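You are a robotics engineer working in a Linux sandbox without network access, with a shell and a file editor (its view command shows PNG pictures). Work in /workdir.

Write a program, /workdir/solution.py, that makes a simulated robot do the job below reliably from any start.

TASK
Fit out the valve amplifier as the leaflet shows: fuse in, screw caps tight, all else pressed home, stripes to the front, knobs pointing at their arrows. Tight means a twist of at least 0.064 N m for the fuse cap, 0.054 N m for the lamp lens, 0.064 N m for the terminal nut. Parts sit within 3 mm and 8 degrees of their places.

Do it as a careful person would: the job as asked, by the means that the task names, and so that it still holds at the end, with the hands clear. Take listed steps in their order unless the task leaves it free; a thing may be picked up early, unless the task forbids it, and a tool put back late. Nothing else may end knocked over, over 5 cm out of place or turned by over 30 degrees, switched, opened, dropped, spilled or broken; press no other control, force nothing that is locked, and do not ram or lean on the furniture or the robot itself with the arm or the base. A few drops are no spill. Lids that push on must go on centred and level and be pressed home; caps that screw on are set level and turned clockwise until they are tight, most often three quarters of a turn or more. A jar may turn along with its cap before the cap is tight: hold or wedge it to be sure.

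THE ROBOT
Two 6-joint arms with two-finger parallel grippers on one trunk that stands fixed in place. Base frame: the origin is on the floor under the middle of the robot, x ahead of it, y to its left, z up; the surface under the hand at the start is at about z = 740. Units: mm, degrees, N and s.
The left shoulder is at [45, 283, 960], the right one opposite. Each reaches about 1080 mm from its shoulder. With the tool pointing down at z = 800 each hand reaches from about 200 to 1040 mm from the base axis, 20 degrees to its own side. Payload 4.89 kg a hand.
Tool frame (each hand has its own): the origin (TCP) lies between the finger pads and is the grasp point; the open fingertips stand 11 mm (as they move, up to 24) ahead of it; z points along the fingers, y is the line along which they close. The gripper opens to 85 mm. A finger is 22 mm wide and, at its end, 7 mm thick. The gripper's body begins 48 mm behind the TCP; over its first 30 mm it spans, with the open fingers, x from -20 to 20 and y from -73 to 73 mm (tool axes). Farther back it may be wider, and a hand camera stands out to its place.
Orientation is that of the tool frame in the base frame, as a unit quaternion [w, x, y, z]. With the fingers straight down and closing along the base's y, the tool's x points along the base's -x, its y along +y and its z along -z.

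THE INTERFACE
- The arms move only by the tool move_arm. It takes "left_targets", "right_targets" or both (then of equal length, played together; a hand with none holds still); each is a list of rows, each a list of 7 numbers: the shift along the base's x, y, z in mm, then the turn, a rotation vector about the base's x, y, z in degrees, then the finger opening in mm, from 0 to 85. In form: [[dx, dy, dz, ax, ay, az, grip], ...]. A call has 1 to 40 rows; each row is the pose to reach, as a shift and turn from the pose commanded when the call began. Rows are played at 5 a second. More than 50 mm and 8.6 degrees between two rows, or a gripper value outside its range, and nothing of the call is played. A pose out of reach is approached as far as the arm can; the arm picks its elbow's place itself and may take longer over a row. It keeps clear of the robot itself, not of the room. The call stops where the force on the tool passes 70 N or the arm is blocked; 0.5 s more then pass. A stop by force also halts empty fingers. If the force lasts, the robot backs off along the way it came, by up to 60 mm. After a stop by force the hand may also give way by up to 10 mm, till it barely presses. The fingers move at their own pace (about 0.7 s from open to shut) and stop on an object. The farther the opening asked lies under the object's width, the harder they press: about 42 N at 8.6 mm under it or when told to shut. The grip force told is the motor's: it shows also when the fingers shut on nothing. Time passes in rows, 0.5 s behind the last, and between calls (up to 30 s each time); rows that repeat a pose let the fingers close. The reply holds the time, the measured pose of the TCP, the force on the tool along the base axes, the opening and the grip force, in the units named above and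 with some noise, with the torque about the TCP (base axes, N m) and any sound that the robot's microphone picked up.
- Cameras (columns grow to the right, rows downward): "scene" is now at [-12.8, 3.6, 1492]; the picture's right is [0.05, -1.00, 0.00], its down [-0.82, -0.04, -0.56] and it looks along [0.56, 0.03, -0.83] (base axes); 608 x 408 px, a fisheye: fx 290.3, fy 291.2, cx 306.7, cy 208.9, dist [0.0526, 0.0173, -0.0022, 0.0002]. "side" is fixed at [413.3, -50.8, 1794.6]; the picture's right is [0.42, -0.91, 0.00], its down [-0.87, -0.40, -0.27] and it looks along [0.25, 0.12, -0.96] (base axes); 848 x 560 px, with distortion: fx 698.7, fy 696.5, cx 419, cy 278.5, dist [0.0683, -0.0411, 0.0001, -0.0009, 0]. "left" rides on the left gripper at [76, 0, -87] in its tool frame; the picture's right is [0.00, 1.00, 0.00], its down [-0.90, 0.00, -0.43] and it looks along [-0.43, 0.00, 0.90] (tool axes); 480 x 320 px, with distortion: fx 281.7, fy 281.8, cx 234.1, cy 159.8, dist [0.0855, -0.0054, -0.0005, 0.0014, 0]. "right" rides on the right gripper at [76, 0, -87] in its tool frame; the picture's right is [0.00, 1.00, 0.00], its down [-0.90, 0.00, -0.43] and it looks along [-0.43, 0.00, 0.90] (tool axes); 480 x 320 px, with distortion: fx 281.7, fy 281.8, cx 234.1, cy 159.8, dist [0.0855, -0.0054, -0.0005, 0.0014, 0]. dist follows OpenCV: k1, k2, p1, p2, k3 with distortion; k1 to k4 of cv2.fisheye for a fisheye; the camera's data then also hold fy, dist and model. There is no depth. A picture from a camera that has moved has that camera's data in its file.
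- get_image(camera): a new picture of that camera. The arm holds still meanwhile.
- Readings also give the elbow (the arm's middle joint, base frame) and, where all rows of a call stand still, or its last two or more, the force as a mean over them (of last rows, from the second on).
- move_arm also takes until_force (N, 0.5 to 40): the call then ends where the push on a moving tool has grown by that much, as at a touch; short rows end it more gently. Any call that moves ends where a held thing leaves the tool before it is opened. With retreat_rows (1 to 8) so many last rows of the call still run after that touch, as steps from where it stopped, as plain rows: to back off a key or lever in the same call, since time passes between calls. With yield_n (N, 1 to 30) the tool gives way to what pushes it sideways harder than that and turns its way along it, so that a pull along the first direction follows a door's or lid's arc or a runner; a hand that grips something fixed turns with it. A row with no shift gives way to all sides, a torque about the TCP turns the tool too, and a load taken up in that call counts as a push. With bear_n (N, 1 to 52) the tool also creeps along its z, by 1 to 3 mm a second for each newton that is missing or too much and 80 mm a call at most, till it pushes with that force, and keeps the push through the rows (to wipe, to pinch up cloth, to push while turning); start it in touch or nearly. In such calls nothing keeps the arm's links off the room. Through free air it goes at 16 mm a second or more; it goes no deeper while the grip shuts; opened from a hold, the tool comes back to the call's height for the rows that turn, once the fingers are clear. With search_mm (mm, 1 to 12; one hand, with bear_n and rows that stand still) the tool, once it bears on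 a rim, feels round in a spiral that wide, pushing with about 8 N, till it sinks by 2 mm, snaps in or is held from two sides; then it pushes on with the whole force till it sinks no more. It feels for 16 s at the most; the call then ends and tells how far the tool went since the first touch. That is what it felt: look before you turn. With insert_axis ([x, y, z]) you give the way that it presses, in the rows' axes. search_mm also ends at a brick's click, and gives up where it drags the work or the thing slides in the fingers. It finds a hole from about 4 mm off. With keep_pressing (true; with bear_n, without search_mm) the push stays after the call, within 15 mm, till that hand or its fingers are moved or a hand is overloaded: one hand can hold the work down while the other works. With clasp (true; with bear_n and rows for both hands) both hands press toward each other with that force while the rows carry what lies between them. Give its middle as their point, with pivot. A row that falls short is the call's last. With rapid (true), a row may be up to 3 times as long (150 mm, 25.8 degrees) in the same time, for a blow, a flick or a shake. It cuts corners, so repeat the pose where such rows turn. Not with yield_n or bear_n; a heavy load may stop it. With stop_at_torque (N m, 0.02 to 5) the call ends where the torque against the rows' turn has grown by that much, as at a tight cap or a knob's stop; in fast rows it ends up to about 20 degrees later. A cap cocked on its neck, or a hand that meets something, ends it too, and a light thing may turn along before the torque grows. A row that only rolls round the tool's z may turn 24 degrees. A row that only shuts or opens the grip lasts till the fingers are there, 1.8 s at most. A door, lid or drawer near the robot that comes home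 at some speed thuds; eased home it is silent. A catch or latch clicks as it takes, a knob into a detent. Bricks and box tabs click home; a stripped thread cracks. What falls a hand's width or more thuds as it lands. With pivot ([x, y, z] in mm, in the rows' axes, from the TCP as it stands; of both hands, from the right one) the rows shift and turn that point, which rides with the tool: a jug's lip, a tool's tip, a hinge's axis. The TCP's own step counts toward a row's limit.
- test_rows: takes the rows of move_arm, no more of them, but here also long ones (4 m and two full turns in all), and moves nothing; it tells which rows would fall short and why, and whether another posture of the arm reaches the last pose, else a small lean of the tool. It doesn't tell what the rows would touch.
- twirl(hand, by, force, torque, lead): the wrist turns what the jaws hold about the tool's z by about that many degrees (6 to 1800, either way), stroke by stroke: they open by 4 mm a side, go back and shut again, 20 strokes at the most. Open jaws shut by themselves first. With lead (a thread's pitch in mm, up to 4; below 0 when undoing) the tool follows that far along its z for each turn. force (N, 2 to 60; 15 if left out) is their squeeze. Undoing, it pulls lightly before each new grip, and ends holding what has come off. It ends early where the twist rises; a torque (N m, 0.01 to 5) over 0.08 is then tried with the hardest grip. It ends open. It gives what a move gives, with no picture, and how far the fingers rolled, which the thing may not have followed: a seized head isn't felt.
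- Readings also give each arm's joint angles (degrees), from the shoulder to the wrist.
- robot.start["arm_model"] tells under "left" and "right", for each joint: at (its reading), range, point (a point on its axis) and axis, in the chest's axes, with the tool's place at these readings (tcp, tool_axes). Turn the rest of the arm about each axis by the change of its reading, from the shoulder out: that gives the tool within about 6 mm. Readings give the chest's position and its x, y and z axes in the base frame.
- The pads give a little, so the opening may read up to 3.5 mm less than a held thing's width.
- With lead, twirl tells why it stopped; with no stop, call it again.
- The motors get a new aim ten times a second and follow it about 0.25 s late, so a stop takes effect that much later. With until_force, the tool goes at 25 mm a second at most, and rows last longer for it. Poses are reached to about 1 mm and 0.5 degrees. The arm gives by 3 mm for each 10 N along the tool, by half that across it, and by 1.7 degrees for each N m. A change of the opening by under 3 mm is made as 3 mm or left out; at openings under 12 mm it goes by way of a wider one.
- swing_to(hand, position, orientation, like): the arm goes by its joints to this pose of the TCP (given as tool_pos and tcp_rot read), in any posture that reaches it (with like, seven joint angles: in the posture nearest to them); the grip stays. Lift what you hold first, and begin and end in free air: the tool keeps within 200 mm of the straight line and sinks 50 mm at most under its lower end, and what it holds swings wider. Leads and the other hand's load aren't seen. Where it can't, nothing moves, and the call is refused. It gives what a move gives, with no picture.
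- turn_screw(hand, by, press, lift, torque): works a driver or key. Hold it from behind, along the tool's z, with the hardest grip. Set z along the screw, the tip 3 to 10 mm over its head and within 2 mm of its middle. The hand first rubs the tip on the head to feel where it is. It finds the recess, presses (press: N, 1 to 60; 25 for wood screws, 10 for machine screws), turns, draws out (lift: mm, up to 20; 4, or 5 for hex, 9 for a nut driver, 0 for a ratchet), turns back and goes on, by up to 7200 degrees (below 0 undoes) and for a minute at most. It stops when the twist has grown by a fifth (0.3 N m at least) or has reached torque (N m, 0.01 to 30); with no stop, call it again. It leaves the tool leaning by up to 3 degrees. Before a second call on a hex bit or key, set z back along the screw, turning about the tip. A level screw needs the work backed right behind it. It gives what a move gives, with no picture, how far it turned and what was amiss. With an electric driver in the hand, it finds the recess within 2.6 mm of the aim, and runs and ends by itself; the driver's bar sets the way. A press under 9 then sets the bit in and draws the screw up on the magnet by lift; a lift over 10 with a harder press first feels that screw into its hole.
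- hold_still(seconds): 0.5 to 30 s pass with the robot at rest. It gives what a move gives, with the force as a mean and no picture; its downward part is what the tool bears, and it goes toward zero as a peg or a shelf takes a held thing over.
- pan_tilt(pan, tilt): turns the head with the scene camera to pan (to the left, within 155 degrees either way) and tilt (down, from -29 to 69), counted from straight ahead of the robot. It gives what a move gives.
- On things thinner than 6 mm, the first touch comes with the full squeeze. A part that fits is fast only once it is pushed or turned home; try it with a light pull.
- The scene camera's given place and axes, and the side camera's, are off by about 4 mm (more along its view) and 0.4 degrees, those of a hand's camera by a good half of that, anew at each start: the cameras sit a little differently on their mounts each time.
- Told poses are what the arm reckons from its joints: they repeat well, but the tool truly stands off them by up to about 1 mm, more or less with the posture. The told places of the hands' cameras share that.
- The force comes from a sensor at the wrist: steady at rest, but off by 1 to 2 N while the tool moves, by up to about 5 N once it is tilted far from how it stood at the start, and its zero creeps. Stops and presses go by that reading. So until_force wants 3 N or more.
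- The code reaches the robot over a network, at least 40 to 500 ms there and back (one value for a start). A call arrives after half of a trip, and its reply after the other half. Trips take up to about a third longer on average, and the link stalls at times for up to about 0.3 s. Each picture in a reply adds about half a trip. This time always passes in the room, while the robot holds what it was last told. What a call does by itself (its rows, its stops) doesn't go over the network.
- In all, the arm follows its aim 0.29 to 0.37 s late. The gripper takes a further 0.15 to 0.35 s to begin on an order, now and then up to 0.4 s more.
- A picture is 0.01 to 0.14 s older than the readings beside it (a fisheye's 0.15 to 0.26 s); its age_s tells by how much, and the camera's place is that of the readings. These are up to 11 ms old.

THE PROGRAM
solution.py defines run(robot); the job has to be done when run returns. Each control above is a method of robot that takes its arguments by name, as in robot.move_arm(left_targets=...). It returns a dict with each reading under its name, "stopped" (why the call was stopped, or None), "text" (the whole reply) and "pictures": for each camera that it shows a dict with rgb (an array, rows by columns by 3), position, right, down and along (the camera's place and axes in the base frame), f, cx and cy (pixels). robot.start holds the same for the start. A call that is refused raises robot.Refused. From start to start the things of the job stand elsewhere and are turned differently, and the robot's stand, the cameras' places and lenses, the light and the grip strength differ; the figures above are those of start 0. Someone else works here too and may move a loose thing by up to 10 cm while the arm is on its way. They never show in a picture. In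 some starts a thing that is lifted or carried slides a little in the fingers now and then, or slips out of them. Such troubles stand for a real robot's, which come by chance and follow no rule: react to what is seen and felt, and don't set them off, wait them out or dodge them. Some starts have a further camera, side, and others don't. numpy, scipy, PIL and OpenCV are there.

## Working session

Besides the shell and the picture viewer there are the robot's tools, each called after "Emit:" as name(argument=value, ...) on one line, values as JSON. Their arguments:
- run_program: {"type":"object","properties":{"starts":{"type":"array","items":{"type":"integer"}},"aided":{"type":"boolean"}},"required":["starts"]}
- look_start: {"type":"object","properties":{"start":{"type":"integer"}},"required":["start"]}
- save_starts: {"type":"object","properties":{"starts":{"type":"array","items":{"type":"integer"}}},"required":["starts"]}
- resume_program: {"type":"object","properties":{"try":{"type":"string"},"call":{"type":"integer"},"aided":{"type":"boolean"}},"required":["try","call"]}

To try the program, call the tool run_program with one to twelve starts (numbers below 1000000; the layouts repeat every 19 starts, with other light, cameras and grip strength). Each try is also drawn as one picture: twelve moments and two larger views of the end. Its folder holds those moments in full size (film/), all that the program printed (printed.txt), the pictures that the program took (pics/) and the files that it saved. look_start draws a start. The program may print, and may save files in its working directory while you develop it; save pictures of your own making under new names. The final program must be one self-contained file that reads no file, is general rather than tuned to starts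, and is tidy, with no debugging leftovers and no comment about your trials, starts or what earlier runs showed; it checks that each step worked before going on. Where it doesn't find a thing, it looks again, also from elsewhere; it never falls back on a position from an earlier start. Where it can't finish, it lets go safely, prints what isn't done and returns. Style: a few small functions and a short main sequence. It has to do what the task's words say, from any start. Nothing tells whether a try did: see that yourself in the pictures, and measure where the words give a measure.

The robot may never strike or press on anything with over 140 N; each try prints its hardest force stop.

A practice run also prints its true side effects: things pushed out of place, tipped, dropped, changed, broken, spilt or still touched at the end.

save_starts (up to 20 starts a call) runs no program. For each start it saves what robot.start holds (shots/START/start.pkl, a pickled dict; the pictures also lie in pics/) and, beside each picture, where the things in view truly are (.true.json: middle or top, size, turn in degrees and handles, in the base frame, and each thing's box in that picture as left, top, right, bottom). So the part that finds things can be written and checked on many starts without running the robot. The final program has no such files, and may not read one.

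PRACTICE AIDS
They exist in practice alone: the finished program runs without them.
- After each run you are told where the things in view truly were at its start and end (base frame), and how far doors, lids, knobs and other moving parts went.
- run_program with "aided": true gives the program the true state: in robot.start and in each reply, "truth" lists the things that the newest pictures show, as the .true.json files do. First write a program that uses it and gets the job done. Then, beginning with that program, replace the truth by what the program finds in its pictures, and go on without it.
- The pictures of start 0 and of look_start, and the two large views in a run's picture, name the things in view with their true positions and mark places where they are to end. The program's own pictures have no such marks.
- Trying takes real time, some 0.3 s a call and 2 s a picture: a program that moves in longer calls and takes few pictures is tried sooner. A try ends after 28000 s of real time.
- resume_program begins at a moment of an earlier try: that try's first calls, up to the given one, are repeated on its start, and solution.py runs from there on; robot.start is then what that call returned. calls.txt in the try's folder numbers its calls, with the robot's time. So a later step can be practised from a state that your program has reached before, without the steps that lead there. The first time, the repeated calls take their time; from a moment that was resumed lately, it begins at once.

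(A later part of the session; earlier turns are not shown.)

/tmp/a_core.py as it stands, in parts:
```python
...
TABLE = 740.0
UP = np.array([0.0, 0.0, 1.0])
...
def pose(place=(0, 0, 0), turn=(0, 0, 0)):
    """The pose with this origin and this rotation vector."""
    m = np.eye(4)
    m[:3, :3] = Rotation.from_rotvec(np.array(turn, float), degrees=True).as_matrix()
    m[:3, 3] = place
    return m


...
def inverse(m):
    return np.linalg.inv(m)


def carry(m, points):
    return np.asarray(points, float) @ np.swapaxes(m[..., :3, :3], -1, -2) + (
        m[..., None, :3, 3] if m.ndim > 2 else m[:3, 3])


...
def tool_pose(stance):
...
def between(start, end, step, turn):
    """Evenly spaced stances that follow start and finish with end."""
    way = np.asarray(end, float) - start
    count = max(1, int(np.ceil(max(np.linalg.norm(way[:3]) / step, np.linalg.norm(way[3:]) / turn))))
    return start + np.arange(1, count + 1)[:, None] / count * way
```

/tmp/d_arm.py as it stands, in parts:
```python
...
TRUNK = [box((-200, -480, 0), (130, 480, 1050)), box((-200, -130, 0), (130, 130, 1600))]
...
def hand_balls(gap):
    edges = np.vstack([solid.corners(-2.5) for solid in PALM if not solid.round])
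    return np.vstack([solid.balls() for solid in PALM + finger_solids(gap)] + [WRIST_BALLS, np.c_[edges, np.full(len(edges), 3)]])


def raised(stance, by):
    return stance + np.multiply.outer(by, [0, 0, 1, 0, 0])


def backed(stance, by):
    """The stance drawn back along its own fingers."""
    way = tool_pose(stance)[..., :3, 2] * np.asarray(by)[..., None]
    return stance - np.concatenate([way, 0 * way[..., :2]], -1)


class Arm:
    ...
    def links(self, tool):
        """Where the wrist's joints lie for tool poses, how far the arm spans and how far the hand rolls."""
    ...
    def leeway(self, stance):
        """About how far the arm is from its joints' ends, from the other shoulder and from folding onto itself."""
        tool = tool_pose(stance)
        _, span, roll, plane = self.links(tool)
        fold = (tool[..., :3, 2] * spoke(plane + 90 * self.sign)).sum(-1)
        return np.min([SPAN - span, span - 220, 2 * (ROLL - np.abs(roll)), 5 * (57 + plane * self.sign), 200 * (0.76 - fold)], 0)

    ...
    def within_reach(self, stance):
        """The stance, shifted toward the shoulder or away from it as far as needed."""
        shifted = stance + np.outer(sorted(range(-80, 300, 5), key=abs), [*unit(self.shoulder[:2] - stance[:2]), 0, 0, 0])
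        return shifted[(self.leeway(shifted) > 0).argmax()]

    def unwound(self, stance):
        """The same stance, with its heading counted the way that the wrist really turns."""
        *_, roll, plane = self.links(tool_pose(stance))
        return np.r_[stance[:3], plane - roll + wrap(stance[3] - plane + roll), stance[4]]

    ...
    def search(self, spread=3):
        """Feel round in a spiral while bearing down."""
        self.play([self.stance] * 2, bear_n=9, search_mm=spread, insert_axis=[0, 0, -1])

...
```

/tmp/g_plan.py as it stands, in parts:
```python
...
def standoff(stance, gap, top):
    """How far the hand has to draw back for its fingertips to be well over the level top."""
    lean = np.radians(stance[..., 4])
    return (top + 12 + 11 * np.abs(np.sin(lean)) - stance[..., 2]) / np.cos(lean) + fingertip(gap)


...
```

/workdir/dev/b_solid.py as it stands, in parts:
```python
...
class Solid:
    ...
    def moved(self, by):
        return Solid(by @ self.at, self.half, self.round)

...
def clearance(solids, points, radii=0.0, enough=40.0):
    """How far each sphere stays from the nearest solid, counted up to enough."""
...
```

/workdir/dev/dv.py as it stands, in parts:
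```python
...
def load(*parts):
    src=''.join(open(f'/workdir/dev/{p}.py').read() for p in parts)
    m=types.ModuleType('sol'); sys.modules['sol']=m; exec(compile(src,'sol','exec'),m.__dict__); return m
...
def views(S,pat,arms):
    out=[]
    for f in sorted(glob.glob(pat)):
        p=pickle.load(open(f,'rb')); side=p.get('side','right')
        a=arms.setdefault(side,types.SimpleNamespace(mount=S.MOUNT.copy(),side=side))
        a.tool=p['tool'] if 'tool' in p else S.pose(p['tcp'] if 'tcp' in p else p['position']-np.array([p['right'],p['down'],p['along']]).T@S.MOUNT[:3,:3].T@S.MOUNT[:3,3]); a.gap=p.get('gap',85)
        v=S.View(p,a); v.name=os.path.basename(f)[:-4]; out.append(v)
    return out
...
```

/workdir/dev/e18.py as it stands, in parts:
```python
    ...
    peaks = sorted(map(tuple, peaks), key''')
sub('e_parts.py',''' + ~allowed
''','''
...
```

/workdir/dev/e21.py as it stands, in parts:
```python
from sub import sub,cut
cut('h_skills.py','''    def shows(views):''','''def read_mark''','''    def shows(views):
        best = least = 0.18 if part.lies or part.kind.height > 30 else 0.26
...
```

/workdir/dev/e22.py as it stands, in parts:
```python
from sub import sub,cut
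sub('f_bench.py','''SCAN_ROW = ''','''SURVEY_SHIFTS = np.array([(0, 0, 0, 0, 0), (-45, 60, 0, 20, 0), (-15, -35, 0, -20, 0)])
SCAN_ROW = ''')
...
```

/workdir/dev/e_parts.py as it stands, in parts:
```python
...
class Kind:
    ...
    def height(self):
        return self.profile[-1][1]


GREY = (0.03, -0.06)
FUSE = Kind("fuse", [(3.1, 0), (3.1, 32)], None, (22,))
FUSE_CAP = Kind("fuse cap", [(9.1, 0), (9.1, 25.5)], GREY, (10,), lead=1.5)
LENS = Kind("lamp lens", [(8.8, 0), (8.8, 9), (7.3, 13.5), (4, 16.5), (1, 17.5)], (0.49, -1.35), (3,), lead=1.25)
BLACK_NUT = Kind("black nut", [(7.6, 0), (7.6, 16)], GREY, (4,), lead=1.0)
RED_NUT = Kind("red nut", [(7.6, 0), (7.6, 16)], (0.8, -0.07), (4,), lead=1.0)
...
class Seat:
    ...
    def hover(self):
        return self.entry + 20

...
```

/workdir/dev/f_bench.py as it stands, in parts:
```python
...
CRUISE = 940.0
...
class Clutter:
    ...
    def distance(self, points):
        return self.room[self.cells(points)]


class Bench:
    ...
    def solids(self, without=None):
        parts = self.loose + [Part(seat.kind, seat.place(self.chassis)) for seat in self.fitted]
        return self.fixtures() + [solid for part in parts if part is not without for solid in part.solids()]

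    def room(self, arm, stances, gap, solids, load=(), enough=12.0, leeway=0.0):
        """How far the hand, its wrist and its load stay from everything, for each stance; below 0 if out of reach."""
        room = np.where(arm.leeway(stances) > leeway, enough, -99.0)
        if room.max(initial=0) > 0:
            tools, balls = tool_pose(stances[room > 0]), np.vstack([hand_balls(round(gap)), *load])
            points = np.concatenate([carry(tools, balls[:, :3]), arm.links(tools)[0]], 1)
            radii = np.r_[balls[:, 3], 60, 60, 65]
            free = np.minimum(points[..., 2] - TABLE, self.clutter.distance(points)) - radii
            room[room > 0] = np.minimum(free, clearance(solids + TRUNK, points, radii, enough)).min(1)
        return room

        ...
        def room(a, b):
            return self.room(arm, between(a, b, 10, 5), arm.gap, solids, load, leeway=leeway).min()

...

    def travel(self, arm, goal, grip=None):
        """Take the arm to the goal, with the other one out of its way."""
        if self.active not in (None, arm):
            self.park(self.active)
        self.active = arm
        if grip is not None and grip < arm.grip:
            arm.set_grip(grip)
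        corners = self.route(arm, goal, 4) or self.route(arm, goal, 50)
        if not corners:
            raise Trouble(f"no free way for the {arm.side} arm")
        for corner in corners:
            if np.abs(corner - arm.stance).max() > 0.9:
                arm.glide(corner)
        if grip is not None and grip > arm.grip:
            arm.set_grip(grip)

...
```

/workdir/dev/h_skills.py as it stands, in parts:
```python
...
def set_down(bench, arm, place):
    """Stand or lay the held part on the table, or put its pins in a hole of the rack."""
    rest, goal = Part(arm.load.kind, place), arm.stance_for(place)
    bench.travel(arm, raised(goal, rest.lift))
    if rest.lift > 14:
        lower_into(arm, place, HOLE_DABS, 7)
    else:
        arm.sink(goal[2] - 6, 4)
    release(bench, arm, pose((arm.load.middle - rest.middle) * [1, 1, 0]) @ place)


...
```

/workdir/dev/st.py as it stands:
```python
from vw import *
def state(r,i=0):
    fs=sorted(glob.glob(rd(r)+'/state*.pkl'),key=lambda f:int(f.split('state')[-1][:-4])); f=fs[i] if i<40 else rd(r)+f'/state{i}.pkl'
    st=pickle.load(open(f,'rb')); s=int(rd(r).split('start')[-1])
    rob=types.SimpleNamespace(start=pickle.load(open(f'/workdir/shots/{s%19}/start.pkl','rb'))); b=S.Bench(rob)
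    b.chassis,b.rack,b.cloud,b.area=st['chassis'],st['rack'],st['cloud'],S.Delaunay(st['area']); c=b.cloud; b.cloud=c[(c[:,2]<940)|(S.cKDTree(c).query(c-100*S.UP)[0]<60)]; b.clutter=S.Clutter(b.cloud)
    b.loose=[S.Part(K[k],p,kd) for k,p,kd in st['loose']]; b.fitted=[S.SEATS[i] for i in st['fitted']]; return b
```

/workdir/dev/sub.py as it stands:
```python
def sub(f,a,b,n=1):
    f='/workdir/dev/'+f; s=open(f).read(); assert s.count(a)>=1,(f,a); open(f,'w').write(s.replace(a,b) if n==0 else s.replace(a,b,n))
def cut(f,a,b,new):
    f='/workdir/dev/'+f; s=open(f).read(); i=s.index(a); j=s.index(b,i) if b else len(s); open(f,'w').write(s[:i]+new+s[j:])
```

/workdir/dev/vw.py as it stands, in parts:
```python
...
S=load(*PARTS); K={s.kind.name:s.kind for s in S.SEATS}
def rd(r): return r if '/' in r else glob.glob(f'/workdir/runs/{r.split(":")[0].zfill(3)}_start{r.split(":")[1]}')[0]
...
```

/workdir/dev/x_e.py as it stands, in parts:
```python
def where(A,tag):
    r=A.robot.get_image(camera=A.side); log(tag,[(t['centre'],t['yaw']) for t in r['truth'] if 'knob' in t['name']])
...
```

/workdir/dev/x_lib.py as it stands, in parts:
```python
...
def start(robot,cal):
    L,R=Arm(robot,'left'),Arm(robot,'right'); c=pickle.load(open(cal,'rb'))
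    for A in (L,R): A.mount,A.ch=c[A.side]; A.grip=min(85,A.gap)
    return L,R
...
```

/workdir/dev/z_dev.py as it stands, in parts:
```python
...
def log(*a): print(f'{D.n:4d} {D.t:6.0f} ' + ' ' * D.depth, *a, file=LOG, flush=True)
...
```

```bash
cd /workdir; grep -v "merit" runs/043_start217/log.txt | cut -c1-200 | awk '$1>=794' | head -60; grep -h "survey ->" runs/043_start217/log.txt | head -4 | cut -c1-600
```

```text
 794   2142  TROUBLE the left arm fell short ['run', 'fill_all', 'fill_all', 'fill', 'advance', 'install', 'travel', 'glide']
 794   2142  last reply: t: 2142.1 left_tool_pos: [621.1, -71.2, 874.5] left_tcp_rot: [0.0, 0.839, 0.544, -0.003] left_contact_force: [-5.0, 0.5, 13.7] left_moment: [0.14, 0.19, 0.02] left_finger_gap:
 794   2142  let_go 
 795   2144   set_down [616.3 285.6 809.3  31.7  -0. ]
 800   2154   sink -> 85.2 F4 [618.1 286.1 825.2  31.6   0.5] [-0.3, -0.5, 0.0]
 802   2158  survey 
 856   2240  survey -> chassis [645.    0.2] -159.2 rack [650.2 250.2] 0.0 cloud 54062 capacitor 618,286 0.35*0.50; can 531,-251L 0.38*0.58; can 788,-246L 0.31*0.56
 856   2240  fill =========== 9 capacitor real 1689 cpu 141
 856   2240   take_hold left [618.2 286.4 824.6 121.6   0. ] w27 o41 c9.4 to [620.8 -71.3 790. ]
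 862   2262    refit -> capacitor [620.3 284.2 797.4] S-103 q0.21 | err [ 54.3 -80.8  44.4] dyaw 67 tilt 90 n76
 862   2262    mark_in -> 0.01 96.0
 866   2271  TROUBLE the fingers did not close on the capacitor ['run', 'fill_all', 'fill_all', 'fill', 'advance', 'take_hold']
 866   2271  last reply: t: 2270.9 left_tool_pos: [620.4, 284.6, 824.8] left_tcp_rot: [0.001, 0.872, -0.489, 0.002] left_contact_force: [-0.4, -0.9, -0.5] left_moment: [0.14, -0.03, 0.01] left_finger_
 866   2271  let_go 
 867   2273  survey 
 921   2357  survey -> chassis [645.1   0.1] -159.2 rack [650.4 250.3] 0.0 cloud 54062 capacitor 620,284 0.35*0.50; can 531,-251L 0.38*0.60; can 788,-247L 0.31*0.55
 921   2357  fill =========== 9 capacitor real 1762 cpu 150
 921   2357   take_hold right [620.3 284.2 824.6 121.6   0. ] w27 o41 c10.3 to [620.9 -71.4 790. ]
 926   2376    refit -> capacitor [621.1 283.4 797.4] S-103 q0.19 | err [ 55.1 -81.6  44.4] dyaw 67 tilt 90 n78
 932   2390    refit -> capacitor [617.1 279.7 797.4] S-103 q0.20 | err [ 51.1 -85.3  44.4] dyaw 67 tilt 90 n52
 932   2390  TROUBLE the capacitor is not where it was seen ['run', 'fill_all', 'fill_all', 'fill', 'advance', 'take_hold', 'locate']
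 932   2390  last reply: taken
 932   2390  let_go 
 933   2394  survey 
 987   2482  survey -> chassis [645.    0.1] -159.2 rack [650.3 250.2] -0.0 cloud 54062 can 531,-251L 0.37*0.60; can 788,-247L 0.30*0.54; capacitor 572,366L 0.24*0.57
 987   2482  fill =========== 9 capacitor real 1836 cpu 162
 987   2482   find_bottom 
 998   2515    refit -> capacitor [566.4 365.2 753.4] L11 q0.56 | err [0.4 0.2 0.4] yaw 100 tilt 90 n178
 998   2515    refit -> capacitor [566.4 365.2 753.4] L11 q0.56 | err [0.4 0.2 0.4] yaw 100 tilt 90 n178
 998   2515    refit -> capacitor [566.4 365.2 753.4] L11 q0.55 | err [0.4 0.2 0.4] yaw 100 tilt 90 n178
 998   2515    pattern -> 0.241
 998   2515    pattern -> -0.07
 998   2515   find_bottom -> capacitor [566.4 365.2 753.4] L11 q0.57 | err [0.4 0.2 0.4] yaw 100 tilt 90
 998   2515   take_hold left [585.2 368.7 767.   10.6 -45. ] w27 o41 c11.6 to [615.3 284.2 760. ]
1002   2528    refit -> capacitor [566.1 365.7 753.4] L10 q0.56 | err [0.1 0.7 0.4] yaw 100 tilt 90 n89
1002   2528    refit -> capacitor [566.1 365.7 753.4] L10 q0.56 | err [0.1 0.7 0.4] yaw 100 tilt 90 n89
1002   2528    refit -> capacitor [566.1 365.7 753.4] L10 q0.56 | err [0.1 0.7 0.4] yaw 100 tilt 90 n89
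1003   2531  TROUBLE the fingers met something on their way to the capacitor ['run', 'fill_all', 'fill_all', 'fill', 'advance', 'take_hold']
1003   2531  last reply: t: 2531.2 left_tool_pos: [603.8, 372.1, 787.1] left_tcp_rot: [-0.382, -0.084, 0.92, -0.034] left_contact_force: [0.4, -0.6, -3.8] left_moment: [-0.03, 0.44, -0.03] left_finger
1003   2531  let_go 
1004   2534  survey 
1060   2616  survey -> chassis [645.1   0.3] -159.2 rack [650.3 250.3] 0.0 cloud 54062 can 531,-251L 0.38*0.59; can 788,-246L 0.29*0.56; capacitor 572,366L 0.23*0.57
1060   2616  fill =========== 9 capacitor real 1912 cpu 175
1060   2616   find_bottom 
1070   2649    refit -> capacitor [566.8 365.6 753.4] L11 q0.53 | err [0.8 0.6 0.4] yaw 100 tilt 90 n178
1070   2649    refit -> capacitor [566.9 365.6 753.4] L11 q0.53 | err [0.9 0.6 0.4] yaw 100 tilt 90 n178
1070   2649    refit -> capacitor [566.8 365.6 753.4] L11 q0.53 | err [0.8 0.6 0.4] yaw 100 tilt 90 n178
1070   2649    pattern -> 0.218
1070   2649    pattern -> -0.06
1070   2649   find_bottom -> capacitor [566.8 365.6 753.4] L11 q0.57 | err [0.8 0.6 0.4] yaw 100 tilt 90
1070   2649   take_hold left [592.4 370.7 768.6  11.2 -25. ] w27 o41 c13.8 to [615.3 284.3 760. ]
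1074   2662    refit -> capacitor [565.6 365.2 753.4] L10 q0.59 | err [-0.4  0.2  0.4] yaw 100 tilt 90 n70
1074   2662    refit -> capacitor [565.6 365.2 753.4] L10 q0.59 | err [-0.4  0.2  0.4] yaw 100 tilt 90 n70
1074   2662    refit -> capacitor [565.6 365.2 753.4] L10 q0.59 | err [-0.4  0.2  0.4] yaw 100 tilt 90 n70
1075   2665  TROUBLE the fingers met something on their way to the capacitor ['run', 'fill_all', 'fill_all', 'fill', 'advance', 'take_hold']
1075   2665  last reply: t: 2664.9 left_tool_pos: [600.7, 371.5, 788.8] left_tcp_rot: [-0.217, -0.092, 0.972, -0.02] left_contact_force: [-0.5, -1.3, -0.9] left_moment: [0.13, 0.11, -0.03] left_finger
1075   2665  let_go 
1076   2668  survey 
1129   2746  survey -> chassis [645.1   0.1] -159.2 rack [650.2 250.3] 0.0 cloud 54062 can 531,-251L 0.38*0.60; can 788,-246L 0.30*0.56; capacitor 572,366L 0.23*0.59
1129   2746  fill =========== 9 capacitor real 1982 cpu 189
 127    185  survey -> chassis [645.7   0.4] -159.3 rack [650.4 250.4] 0.0 cloud 54063 red nut 449,-289 0.70*0.75; lamp lens 551,-193 0.70*0.71; black nut 637,-206 0.60*0.72; knob 714,-256 0.54*0.75; knob 780,-173 0.53*0.70; knob 732,-171 0.50*0.72; fuse cap 591,-212 0.61*0.62; can 531,-251L 0.32*0.62; capacitor 555,165L 0.32*0.56; capacitor 620,171L 0.35*0.51; can 788,-247L 0.28*0.56
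 180    280  survey -> chassis [645.1   0.2] -159.2 rack [650.5 250.8] -0.0 cloud 54062 red nut 450,-289 0.69*0.73; lamp lens 551,-193 0.73*0.64; black nut 637,-206 0.59*0.71; knob 780,-173 0.54*0.70; knob 714,-256 0.50*0.75; fuse cap 591,-212 0.58*0.61; knob 732,-170 0.47*0.72; can 531,-251L 0.33*0.52; capacitor 555,165L 0.31*0.54; can 788,-246L 0.33*0.53; capacitor 620,171L 0.32*0.52
 231    370  survey -> chassis [645.1   0. ] -159.2 rack [650.5 250.3] -0.0 cloud 54062 lamp lens 551,-193 0.73*0.69; red nut 449,-289 0.68*0.69; black nut 637,-206 0.58*0.71; knob 714,-255 0.54*0.76; knob 780,-173 0.54*0.71; knob 732,-170 0.50*0.72; fuse cap 591,-212 0.59*0.61; capacitor 555,165L 0.34*0.55; can 531,-251L 0.37*0.53; capacitor 620,171L 0.33*0.51; can 788,-246L 0.28*0.55
 461   1184  survey -> chassis [645.1   0.2] -159.2 rack [650.4 250.4] -0.0 cloud 54062 red nut 457,-209 0.71*0.70; knob 714,-255 0.54*0.75; knob 780,-173 0.54*0.69; knob 733,-170 0.49*0.71; can 531,-251L 0.39*0.60; capacitor 554,165L 0.32*0.54; capacitor 620,171L 0.35*0.50; can 788,-246L 0.28*0.56
```

View /workdir/runs/043_start217/film.png

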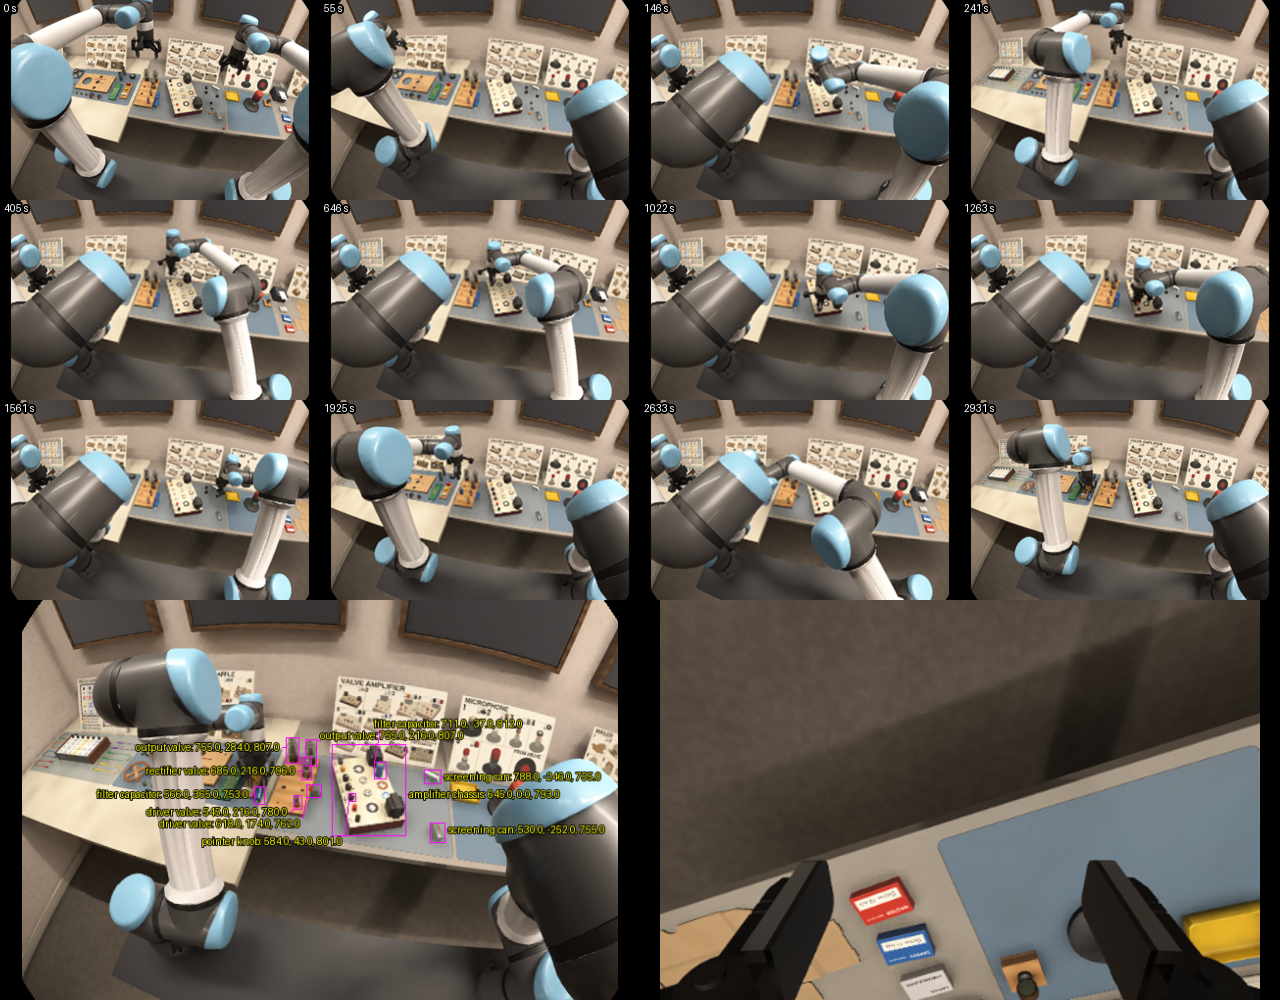

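```bash
cd /workdir/dev; cat vw.py; cat > t75.py <<'E'
import pickle,sys,numpy as np
from vw import rd
f=open(rd(sys.argv[1])+'/views.pkl','rb'); names=sys.argv[2].split(','); lo,hi=int(sys.argv[3]),int(sys.argv[4]); last=None
while True:
    try: v=pickle.load(f)
    except EOFError: break
    if lo<=v['n']<=hi:
        s=[(t['name'][:8],[int(x) for x in t['centre']],t['tilt']) for t in v['truth'] if any(n in t['name'] for n in names)]
        if s!=last: print(v['n'],v['side'][0],v['tag'],s)
        last=s
E
python t75.py 43:217 driver,capac 733 830
```

```text
from dv import *
PARTS=('a_core','b_solid','c_things','d_arm','e_parts','f_bench','g_plan','h_skills','i_main')
S=load(*PARTS); K={s.kind.name:s.kind for s in S.SEATS}
def rd(r): return r if '/' in r else glob.glob(f'/workdir/runs/{r.split(":")[0].zfill(3)}_start{r.split(":")[1]}')[0]
def metas(r):
    f=open(rd(r)+'/views.pkl','rb'); out={}
    while True:
        try: m=pickle.load(f); m['dir']=rd(r); out[m['n']]=m
        except EOFError: break
    if 'pic' in m: return out
    fs=[(f[:-5],json.load(open(f))) for f in sorted(glob.glob(rd(r)+'/pics/*_[lr]*t.json'),key=lambda f:int(os.path.basename(f).split('_')[0]))]; i=0
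    for m in out.values():
        e=(m['tool']@S.MOUNT)[:3,3]; j=i
        while j<len(fs) and np.linalg.norm(e-fs[j][1]['position'])>1.5: j+=1
        if j<len(fs): m['file']=fs[j][0]; i=j+1
    return out
def view(m):
    if 'pic' in m: p=dict(m['pic']); p['rgb']=cv2.imdecode(p['jpg'],1)
    else: b=m['file']; p=json.load(open(b+'.json')); p['rgb']=cv2.imread(b+'.png')[...,::-1]
    v=S.View(p,types.SimpleNamespace(mount=m['mount'],tool=m['tool'],gap=m['gap'],side=m['side'])); v.name=f"{m['dir'].split('start')[1]}:{m['n']}"; return v
def parts(m): return [S.Part(K[k],p) for k,p in m['loose']+([m['load']] if m['load'] else [])]
def focus(m,v):
    if m['load']: return S.Part(K[m['load'][0]],m['load'][1])
    return min(parts(m),key=lambda p:np.linalg.norm(v.project(p.middle)-(240,140)))
def tile(m,over=True,size=300,sc=3,part=None):
    v=view(m); p=part or focus(m,v)
    return draw(S,v,[(lambda e:S.lathe_outline(p.kind.profile,e),p.place)] if over else [],sc,crop=(p.middle,size) if size else None)
if __name__=='__main__':
    M=metas(sys.argv[1]); o=dict(a.split('=') for a in sys.argv[2:] if '=' in a); ns=[int(a) for a in sys.argv[2:] if '=' not in a]
    mont([tile(M[min(k for k in M if k>=n)],int(o.get('over',1)),int(o.get('size',300)),float(o.get('sc',3))) for n in ns],int(o.get('cols',4)))
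733 l find_bottom [('driver v', [545, 216, 780], 0), ('driver v', [615, 216, 780], 0), ('filter c', [711, -37, 812], 0), ('filter c', [624, 170, 753], 90)]
751 l find_bottom [('driver v', [545, 216, 780], 0), ('driver v', [615, 216, 780], 0), ('filter c', [711, -37, 812], 0), ('filter c', [656, -198, 754], 90)]
778 r find_mark [('driver v', [545, 216, 780], 0), ('driver v', [615, 216, 780], 0), ('filter c', [711, -37, 812], 0), ('filter c', [616, 285, 781], 0)]
807 l  [('driver v', [545, 216, 780], 0), ('driver v', [618, 174, 762], 127), ('filter c', [711, -37, 812], 0), ('filter c', [566, 365, 753], 90)]
```

```bash
cd /workdir; sed -n 786,801p runs/043_start217/calls.txt | tr '\n' ';'; cat > solution.py <<'E'
def run(robot):
    print(robot.start["text"].split("right_tool")[0][:330], robot.start["stopped"])
    r = robot.get_image(camera="left")
    print([t for t in r["truth"] if "capac" in t["name"] or "driver" in t["name"]])
    robot.get_image(camera="scene")
E
```

```text
786 2125.4 s get_image;787 2126.7 s move_arm;788 2129.6 s move_arm;789 2131.3 s move_arm;790 2133.6 s move_arm;791 2135.1 s move_arm;792 2139.8 s move_arm;793 2140.9 s move_arm;794 2142.1 s move_arm;795 2143.8 s move_arm;796 2145.1 s move_arm;797 2149.9 s move_arm;798 2151.2 s move_arm;799 2152.3 s move_arm;800 2154.3 s move_arm;801 2156.2 s move_arm;
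```

Emit:
resume_program(try="043_start217", call=791, aided=true)

```text
start 217: the program ran to its end; ended at 2136 s after 2 calls; force stops 0; side effects: va filter1 is still touched; picture: runs/044_start217/film.png
truly, at the start (base frame, mm): amplifier chassis middle [645.0, 0.0, 793.0], turned -159.0 degrees; cartridge fuse middle [545.0, 284.0, 760.0], turned 90.0 degrees; output valve middle [755.0, 216.0, 807.0], turned 90.0 degrees; output valve middle [755.0, 284.0, 807.0], turned 90.0 degrees; rectifier valve middle [685.0, 216.0, 796.0], turned 90.0 degrees; driver valve middle [545.0, 216.0, 780.0], turned 90.0 degrees; driver valve middle [615.0, 216.0, 780.0], turned 90.0 degrees; filter capacitor middle [549.0, 165.0, 754.0], turned -100.0 degrees; filter capacitor middle [624.0, 170.0, 753.0], turned -90.0 degrees; screening can middle [530.0, -252.0, 755.0], turned 18.0 degrees; screening can middle [788.0, -246.0, 755.0], turned -117.0 degrees; pointer knob middle [780.0, -172.0, 748.0], turned 147.0 degrees; pointer knob middle [733.0, -170.0, 748.0], turned -93.0 degrees; pointer knob middle [714.0, -255.0, 748.0], turned -97.0 degrees; fuse cap middle [591.0, -212.0, 753.0], turned -103.0 degrees; lamp lens middle [551.0, -193.0, 749.0], turned -21.0 degrees
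truly, at the end (base frame, mm): amplifier chassis middle [645.0, 0.0, 793.0], turned -159.0 degrees; cartridge fuse middle [742.0, 104.0, 808.0], turned -54.0 degrees; output valve middle [755.0, 216.0, 807.0], turned 90.0 degrees; output valve middle [755.0, 284.0, 807.0], turned 90.0 degrees; rectifier valve middle [685.0, 216.0, 796.0], turned 90.0 degrees; driver valve middle [545.0, 216.0, 780.0], turned 90.0 degrees; driver valve middle [615.0, 216.0, 780.0], turned 90.0 degrees; filter capacitor middle [711.0, -37.0, 812.0], turned 21.0 degrees; filter capacitor middle [616.0, 284.0, 841.0], turned 167.0 degrees; screening can middle [530.0, -252.0, 755.0], turned 18.0 degrees; screening can middle [788.0, -246.0, 755.0], turned -117.0 degrees; pointer knob middle [584.0, 43.0, 801.0], turned -159.0 degrees; pointer knob middle [623.0, 58.0, 801.0], turned -159.0 degrees; pointer knob middle [662.0, 73.0, 801.0], turned -158.0 degrees; fuse cap middle [743.0, 104.0, 815.0], turned 9.0 degrees; lamp lens middle [704.0, 89.0, 803.0], turned -89.0 degrees
t: 2135.1
left_tool_pos: [616.2, 285.0, 894.0]
left_tcp_rot: [-0.001, -0.272, 0.962, 0.0]
left_contact_force: [-0.6, -0.1, -1.0]
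left_moment: [0.01, -0.07, 0.0]
left_finger_gap: 26.5
left_grip_force: 38.1
left_joint angles: [0.1, 18.8, 0.0, 106.5, 125.2, 90.0, 31.7]
left_elbow: [197.0, 413.1, 1361.8]
 None
[{'name': 'driver valve', 'centre': [545.0, 216.0, 780.0], 'size': [21.0, 21.0, 60.0], 'yaw': 90.0, 'tilt': 0, 'foot_top_z': [750.0, 810.0]}, {'name': 'driver valve', 'centre': [615.0, 216.0, 780.0], 'size': [21.0, 21.0, 60.0], 'yaw': 90.0, 'tilt': 0, 'foot_top_z': [750.0, 810.0]}, {'name': 'filter capacitor', 'centre': [711.0, -37.0, 812.0], 'size': [27.0, 27.0, 65.0], 'yaw': 21.0, 'tilt': 0, 'foot_top_z': [779.0, 844.0]}, {'name': 'filter capacitor', 'centre': [616.0, 284.0, 842.0], 'size': [27.0, 27.0, 65.0], 'yaw': 167.0, 'tilt': 0, 'foot_top_z': [809.0, 874.0]}]
```

```bash
cd /workdir/dev; cat > t76.py <<'E'
import glob,re,collections,numpy as np
N=collections.Counter()
for f in sorted(glob.glob('/workdir/runs/0[2-9]*/log.txt')):
    name=f.split('/')[-2]
    if int(name[:3])<27: continue
    ev=[]; k=0; seat=None
    for l in open(f):
        m=re.search(r'=========== (\d+)',l)
        if m: seat=int(m[1])
        m=re.search(r'HELD ([a-z ]+) \[.*?err \[(.*?)\] dyaw (\S+) tilt (\d+)',l)
        if m:
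            e=np.array(m[2].split(),float); N[m[1]]+=1
            if abs(e[2])>3 and np.hypot(*e[:2])<15 and 'nut' not in m[1]: ev.append(f"s{seat} {m[1]} dz{e[2]:.0f} xy{np.hypot(*e[:2]):.0f} tilt{m[4]}")
        if 'TROUBLE' in l and 'left the fingers' in l: ev.append(f"s{seat} OUT "+l.split('TROUBLE the ')[1].split(' left')[0]+' '+('sd' if 'set_down' in l else 'in' if 'install' in l else '?'))
        if 'SLID' in l: ev.append(f's{seat} SLID')
    N['runs']+=1
    if ev: print(name,ev)
print(N)
E
python t76.py
```

```text
027_start45 ['s16 output valve dz3 xy1 tilt1']
027_start55 ['s15 output valve dz4 xy0 tilt1']
027_start57 ['s7 knob dz5 xy0 tilt0', 's8 OUT capacitor sd']
027_start72 ['s8 OUT capacitor sd', 's8 capacitor dz4 xy1 tilt1']
028_start69 ['s6 knob dz4 xy8 tilt0', 's14 rectifier dz5 xy1 tilt0', 's16 output valve dz10 xy1 tilt1']
028_start71 ['s5 knob dz-3 xy1 tilt1']
028_start78 ['s8 capacitor dz3 xy0 tilt0', 's9 capacitor dz6 xy1 tilt1', 's14 rectifier dz4 xy0 tilt0']
028_start91 ['s14 rectifier dz3 xy2 tilt0']
029_start79 ['s5 knob dz-4 xy1 tilt0', 's16 output valve dz5 xy3 tilt0']
029_start85 ['s5 knob dz6 xy13 tilt3']
030_start121 ['s2 lamp lens dz-3 xy0 tilt0', 's9 OUT capacitor sd']
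031_start128 ['s8 capacitor dz6 xy1 tilt0', 's9 OUT capacitor sd', 's12 screening can dz-4 xy1 tilt1']
031_start130 ['s9 OUT capacitor sd', 's13 OUT screening can ?']
031_start131 ['s8 capacitor dz18 xy0 tilt0', 's9 capacitor dz16 xy0 tilt1']
031_start135 ['s9 OUT capacitor sd']
036_start130 ['s9 OUT capacitor sd', 's14 rectifier dz4 xy1 tilt1']
036_start140 ['s5 OUT knob in', 's14 rectifier dz12 xy1 tilt1']
037_start144 ['s13 screening can dz-4 xy0 tilt0', 's16 output valve dz5 xy1 tilt1']
037_start149 ['s9 OUT capacitor sd', 's16 output valve dz6 xy1 tilt0']
037_start151 ['s9 OUT capacitor sd', 's16 output valve dz5 xy1 tilt0']
039_start176 ['s8 OUT capacitor sd']
039_start177 ['s8 capacitor dz25 xy1 tilt1']
039_start178 ['s8 capacitor dz11 xy1 tilt1', 's12 screening can dz-3 xy0 tilt1']
039_start180 ['s14 rectifier dz3 xy1 tilt0']
039_start181 ['s15 output valve dz6 xy1 tilt0']
039_start182 ['s16 output valve dz7 xy2 tilt0']
043_start213 ['s1 SLID']
043_start216 ['s8 OUT capacitor sd', 's16 output valve dz5 xy0 tilt0']
043_start220 ['s1 fuse cap dz-3 xy0 tilt0', 's6 knob dz-4 xy1 tilt0', 's8 OUT capacitor sd', 's8 capacitor dz11 xy0 tilt2']
Counter({'knob': 354, 'driver valve': 257, 'capacitor': 223, 'screening can': 216, 'output valve': 211, 'runs': 129, 'fuse': 120, 'fuse cap': 119, 'lamp lens': 118, 'rectifier': 105, 'red nut': 18, 'black nut': 15})
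```

```bash
cd /workdir/dev; cat > t77.py <<'E'
from st import *
np.set_printoptions(precision=1,suppress=True,linewidth=200)
b=state('43:212',801); arm=b.arms[0]
arm.tool=S.pose([833.0,354.4,819.8],S.Rotation.from_quat([0.788,0.603,-0.101,0.077]).as_rotvec(degrees=True)); arm.gap=40.8
part=[p for p in b.loose if p.kind is S.CAPACITOR][0]; print(part.middle)
pick=np.array([838.5,361.5,768.6,228.9,25.]); goal=arm.unwound(S.backed(pick,S.standoff(pick,41,part.top)))
print('start',arm.stance,'goal',goal,'leeway',arm.leeway(arm.stance),arm.leeway(goal))
sol=b.solids()
for e in (arm.stance,goal):
    for h in (0,20,50,100,150,200,250):
        s=S.raised(e,h); w=arm.within_reach(s)
        print(h,s,'lee %.0f'%arm.leeway(s),arm.links(S.tool_pose(s))[1:],'->',w,b.room(arm,w[None],40.8,sol,leeway=-50), b.room(arm,S.between(e,w,10,5),40.8,sol,leeway=-50).min().round(1))
print(b.room(arm,S.between(arm.stance,goal,10,5),40.8,sol,leeway=-4))
E
python t77.py
```

```text
[833.5 356.5 753.4]
start [ 833.   354.4  819.8 -105.2   14.6] goal [ 849.2  373.8  803.6 -131.1   25. ] leeway 99.67628134702915 40.28442411614145
0 [ 833.   354.4  819.8 -105.2   14.6] lee 100 (np.float64(686.3274822732697), np.float64(115.16185932648543), np.float64(9.292069129553756)) -> [ 833.   354.4  819.8 -105.2   14.6] [12.] 12.0
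20 [ 833.   354.4  839.8 -105.2   14.6] lee 100 (np.float64(689.6649190886262), np.float64(115.16185932648543), np.float64(9.292069129553756)) -> [ 833.   354.4  839.8 -105.2   14.6] [12.] 12.0
50 [ 833.   354.4  869.8 -105.2   14.6] lee 100 (np.float64(695.7198661591138), np.float64(115.16185932648543), np.float64(9.292069129553756)) -> [ 833.   354.4  869.8 -105.2   14.6] [12.] 12.0
100 [ 833.   354.4  919.8 -105.2   14.6] lee 100 (np.float64(708.5244183606837), np.float64(115.16185932648543), np.float64(9.292069129553756)) -> [ 833.   354.4  919.8 -105.2   14.6] [12.] 12.0
150 [ 833.   354.4  969.8 -105.2   14.6] lee 87 (np.float64(724.5602601980287), np.float64(115.16185932648543), np.float64(9.292069129553756)) -> [ 833.   354.4  969.8 -105.2   14.6] [12.] 12.0
200 [ 833.   354.4 1019.8 -105.2   14.6] lee 68 (np.float64(743.6183765232843), np.float64(115.16185932648543), np.float64(9.292069129553756)) -> [ 833.   354.4 1019.8 -105.2   14.6] [12.] 12.0
250 [ 833.   354.4 1069.8 -105.2   14.6] lee 47 (np.float64(765.47306232683), np.float64(115.16185932648543), np.float64(9.292069129553756)) -> [ 833.   354.4 1069.8 -105.2   14.6] [12.] 12.0
0 [ 849.2  373.8  803.6 -131.1   25. ] lee 40 (np.float64(759.1534595175362), np.float64(144.85778794192927), np.float64(11.064154279453545)) -> [ 849.2  373.8  803.6 -131.1   25. ] [3.] 3.0
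20 [ 849.2  373.8  823.6 -131.1   25. ] lee 40 (np.float64(761.9832040132277), np.float64(144.85778794192927), np.float64(11.064154279453545)) -> [ 849.2  373.8  823.6 -131.1   25. ] [3.] 3.0
50 [ 849.2  373.8  853.6 -131.1   25. ] lee 40 (np.float64(767.1864475793972), np.float64(144.85778794192927), np.float64(11.064154279453545)) -> [ 849.2  373.8  853.6 -131.1   25. ] [2.6] 2.6
100 [ 849.2  373.8  903.6 -131.1   25. ] lee 34 (np.float64(778.3547491995836), np.float64(144.85778794192927), np.float64(11.064154279453545)) -> [ 849.2  373.8  903.6 -131.1   25. ] [-31.1] -31.1
150 [ 849.2  373.8  953.6 -131.1   25. ] lee 19 (np.float64(792.5258266161414), np.float64(144.85778794192927), np.float64(11.064154279453545)) -> [ 849.2  373.8  953.6 -131.1   25. ] [-32.] -32.0
200 [ 849.2  373.8 1003.6 -131.1   25. ] lee 2 (np.float64(809.5420039168133), np.float64(144.85778794192927), np.float64(11.064154279453545)) -> [ 849.2  373.8 1003.6 -131.1   25. ] [-32.] -32.0
250 [ 849.2  373.8 1053.6 -131.1   25. ] lee -17 (np.float64(829.2281509679357), np.float64(144.85778794192927), np.float64(11.064154279453545)) -> [ 829.3  375.  1053.6 -131.1   25. ] [-18.] -25.0
[12. 12. 12. 12. 10.  3.]
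```

```bash
cd /workdir; grep -v "merit" runs/043_start215/log.txt | cut -c1-170 | awk '$1>=880 && $1<=910' | tail -22; cd dev; python t75.py 43:215 "screening" 860 940
```

```text
 883   2248    refit -> screening can [ 854.5 -325.7  755. ] L76 q0.32 | err [0.5 2.3 0. ] yaw 77 tilt 90 n160
 883   2248    refit -> screening can [ 854.5 -325.6  755. ] L76 q0.32 | err [0.5 2.4 0. ] yaw 77 tilt 90 n160
 883   2248    refit -> screening can [ 854.5 -325.7  755. ] L76 q0.32 | err [0.5 2.3 0. ] yaw 77 tilt 90 n160
 883   2248    pattern -> -0.15
 883   2248    pattern -> 0.117
 883   2248   find_bottom -> screening can [ 854.5 -325.7  755. ] L-104 q0.49 | err [0.5 2.3 0. ] yaw 77 tilt 90
 883   2248   take_hold right [ 852.8 -332.4  769.9   76.2   25. ] w30 o44 c11.1 to [ 720. -320.  740.]
 887   2264    refit -> screening can [ 854.1 -327.1  755. ] L-103 q0.41 | err [0.1 0.9 0. ] yaw 77 tilt 90 n72
 887   2264    refit -> screening can [ 854.1 -327.1  755. ] L-103 q0.41 | err [0.1 0.9 0. ] yaw 77 tilt 90 n72
 887   2264    refit -> screening can [ 854.1 -327.1  755. ] L-103 q0.41 | err [0.1 0.9 0. ] yaw 77 tilt 90 n72
 891   2273   set_down [ 712.7 -333.2  775.8 -118.8  -65. ]
 896   2284    sink -> 10.7 F4 [ 713.  -333.1  780.5 -119.   -64.7] [2.2, 0.4, 1.8]
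 898   2288   take_hold right [ 720.3 -319.9  793.4  271.2    0. ] w30 o44 c6.1 to [ 735.8 -103.4  790. ]
 903   2297    refit -> screening can [ 715.1 -322.   769. ] S61 q0.20 | err [ -9.9 -13.   14. ] dyaw -179 tilt 90 n64
 909   2306    refit -> screening can [ 718.6 -314.5  769. ] S61 q0.27 | err [-6.4 -5.5 14. ] dyaw -179 tilt 90 n36
 909   2306   take_hold right [ 718.6 -314.5  793.4   61.2    0. ] w30 o44 c6.1 to [ 735.8 -103.4  790. ]
866 r install [('screenin', [793, -95, 890], 1), ('screenin', [854, -328, 755], 90)]
880 r find_bottom [('screenin', [793, -96, 819], 0), ('screenin', [854, -328, 755], 90)]
903 r take_hold [('screenin', [793, -96, 819], 0), ('screenin', [725, -309, 755], 90)]
```

```bash
cd /workdir/dev; cat > e23.py <<'E'
from sub import sub,cut
sub('e_parts.py','''        return self.profile[-1][1]

''','''        return self.profile[-1][1]

    @property
    def slide(self):
        """How far it may slide down in the fingers and still be held."""
        return np.clip(self.height / 2, 12, 28)

''')
sub('e_parts.py','return self.entry + 20','return self.entry + max(20, self.kind.slide + 4)')
cut('f_bench.py','    def room(self, arm, stances','    def travel(self','''    def room(self, arm, stances, gap, solids, sags=(), enough=12.0, leeway=0.0):
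        """How far the hand, its wrist and its load, sunk by these sags, stay from everything; below 0 if out of reach."""
        room = np.where(arm.leeway(stances) > leeway, enough, -99.0)
        if room.max(initial=0) > 0:
            tools, hand = tool_pose(stances[room > 0]), hand_balls(round(gap))
            points, radii = [carry(tools, hand[:, :3]), arm.links(tools)[0]], [hand[:, 3], (60, 60, 65)]
            for solid, sag in product(arm.load.solids() if arm.load else (), sags):
                balls = solid.moved(inverse(arm.tool)).balls()
                points.append(carry(tools, balls[:, :3]) - sag * UP)
                radii.append(balls[:, 3])
            points, radii = np.concatenate(points, 1), np.concatenate(radii)
            free = np.minimum(points[..., 2] - TABLE, self.clutter.distance(points)) - radii
            room[room > 0] = np.minimum(free, clearance(solids + TRUNK, points, radii, enough)).min(1)
        return room

    def route(self, arm, goal, give):
        """The corners of the lowest free way to the goal, or None. It may pass the arm's reckoned limits by give."""
        start, goal, solids = arm.stance, arm.unwound(goal), self.solids()
        leeway = min(0, arm.leeway(start), arm.leeway(goal)) - give
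        sags = np.linspace(0, arm.load.kind.slide, 3) if arm.load else ()

        def room(a, b, sags=sags):
            return self.room(arm, between(a, b, 10, 5), arm.gap, solids, sags, leeway=leeway).min()

        def way_out(end, height):
            """The stance at that height over the end, or else somewhat nearer to the robot, to which the way is free."""
            least, rise = np.clip(room(end, end, [0]) - 3, -50, 1), max(height - end[2], 0)
            overs = (arm.within_reach(end + [-slant * rise, 0, rise, 0, 0]) for slant in (0, 0.3, 0.6))
            return next((over for over in overs if room(end, over, [0]) > least), None)

        lowest = min(start[2], goal[2])
        if np.abs(goal - start).max() < 10 or (lowest > CRUISE or np.hypot(*(goal - start)[:2]) < 60) and room(start, goal) > 9:
            return [goal]
        for height in np.arange(lowest if arm.load else max(lowest, CRUISE), 1130, 15):
            up, over = way_out(start, height), way_out(goal, height)
            if up is not None and over is not None and room(up, over) > 9:
                return [up, over, goal]
        hub = np.r_[520, 150 * arm.sign, 1050, (start[3] + goal[3]) / 2, 0]
        up, over = (next((way for way in (way_out(end, height) for height in np.arange(1050, TABLE, -15))
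                          if way is not None and room(way, hub) > 9), None) for end in (start, goal))
        return None if up is None or over is None else [up, hub, over, goal]

''')
sub('h_skills.py','bench.travel(arm, raised(goal, rest.lift))','bench.travel(arm, raised(goal, rest.lift + (0 if rest.lies else rest.kind.slide - 10)))')
E
python e23.py; grep -n "\.room(" *.py | grep -v "^[etx][0-9_]*[a-z]*\.py\|old" | cut -c1-170; grep -ln "route(" t*.py; python t77.py | head -2; cat >> t77.py <<'E'
print(b.route(arm,goal,4))
E
python t77.py | tail -1
```

```text
f_bench.py:84:            return self.room(arm, between(a, b, 10, 5), arm.gap, solids, sags, leeway=leeway).min()
f_bench.py:128:        self.travel(arm, stances[(self.room(arm, stances, 85, self.solids()) > 11).argmax()], 85)
f_bench.py:143:            room = np.min([self.room(arm, raised(stances, share * (CRUISE - stances[:, 2]).clip(0)), 85, self.solids(),
final_v1.py:960:            return self.room(arm, between(a, b, 10, 5), arm.gap, solids, load, leeway=leeway).min()
final_v1.py:1016:            room = np.min([self.room(arm, raised(stances, share * (CRUISE - stances[:, 2]).clip(0)), 85, self.solids(),
final_v1.py:1075:            views.append(self.look_from(arm, stances[(self.room(arm, stances, 85, self.solids()) > 11).argmax()]))
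final_v1.py:1180:    room = bench.room(arm, stances, gap, solids)
final_v1.py:1183:        room[room > 0] = np.minimum(room[room > 0], bench.room(arm, way[room > 0], gap, solids, leeway=leeway))
final_v1.py:1489:        room = np.min([bench.room(arm, stances + np.r_[shift, 0, 0], 0, solids) for shift in (-2 * UP, 30 * UP, way)], 0)
g_plan.py:56:    room = bench.room(arm, stances, gap, solids)
g_plan.py:59:        room[room > 0] = np.minimum(room[room > 0], bench.room(arm, way[room > 0], gap, solids, leeway=leeway))
h_skills.py:218:        room = np.min([bench.room(arm, stances + np.r_[shift, 0, 0], 0, solids) for shift in (-2 * UP, 30 * UP, way)], 0)
t42.py
t63.py
t74.py
[833.5 356.5 753.4]
start [ 833.   354.4  819.8 -105.2   14.6] goal [ 849.2  373.8  803.6 -131.1   25. ] leeway 99.67628134702915 40.28442411614145
[array([ 833. ,  354.4,  940. , -105.2,   14.6]), array([ 767.4,  373.8,  940. , -131.1,   25. ]), array([ 849.2,  373.8,  803.6, -131.1,   25. ])]
```

```bash
cd /workdir/dev; cat t63.py; sed -n 1,12p dv.py
```

```text
from st import *
B=state('36:144',652)
p=[p for p in B.loose if p.kind is S.CAN][0]; p.place=S.upright((615.6,-304.7,740))
arm=B.arms[1]
st=np.array([600.7,-305.8,796.3,4.4,65.1]); st=S.backed(st,S.standoff(st,39,p.top)); print(st)
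sol=B.solids()
for b in (0,40,80,120):
  s=S.backed(st,b)
  print(b,s.round(),arm.leeway(s).round(1),[ (h,arm.leeway(S.raised(s,h-s[2])).round().item(),B.room(arm,S.raised(s,h-s[2])[None],39,sol,leeway=-100).round().item()) for h in range(850,1130,45)])
arm.tool=S.tool_pose(st); arm.gap=39
g=np.array([615.6,-304.7,793.4,289.4,0]); g=S.backed(g,S.standoff(g,44,p.top))
print(arm.unwound(g),arm.stance)
for h in (940,1000,1100):
  a=S.raised(arm.stance,h-st[2]); b=arm.unwound(S.raised(g,h-g[2])); w=S.between(a,b,10,25); print(arm.leeway(w).round(), B.room(arm,w,39,sol,leeway=-100).round())
B.route.__func__
print(np.array(B.route(arm,g,4)).round())
arm.tool=S.tool_pose(S.backed(st,80)); print(B.route(arm,g,4),B.route(arm,g,50))
B=state('36:138',[int(f.split('state')[-1][:-4]) for f in glob.glob(rd('36:138')+'/state665.pkl')][0])
R=B.clutter.room; tops=(R==0).sum(2)
x0,y0,_=B.clutter.cells(np.array([761,-130,750]))
for x in range(x0+12,x0-2,-1): print(200+7*x,' '.join('%2d'%t if t else ' .' for t in tops[x,y0+14:y0-14:-1]))
import sys,pickle,json,glob,os,types
import numpy as np, cv2
np.set_printoptions(precision=2,suppress=True,linewidth=170)
def load(*parts):
    src=''.join(open(f'/workdir/dev/{p}.py').read() for p in parts)
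    m=types.ModuleType('sol'); sys.modules['sol']=m; exec(compile(src,'sol','exec'),m.__dict__); return m
def truth(s):
    th={}
    for f in sorted(glob.glob(f'/workdir/shots/{s%19}/pics/*.true.json')):
        for t in json.load(open(f))['things']: th[(t['name'],tuple(t['centre']))]=t
    return list(th.values())
def views(S,pat,arms):
```

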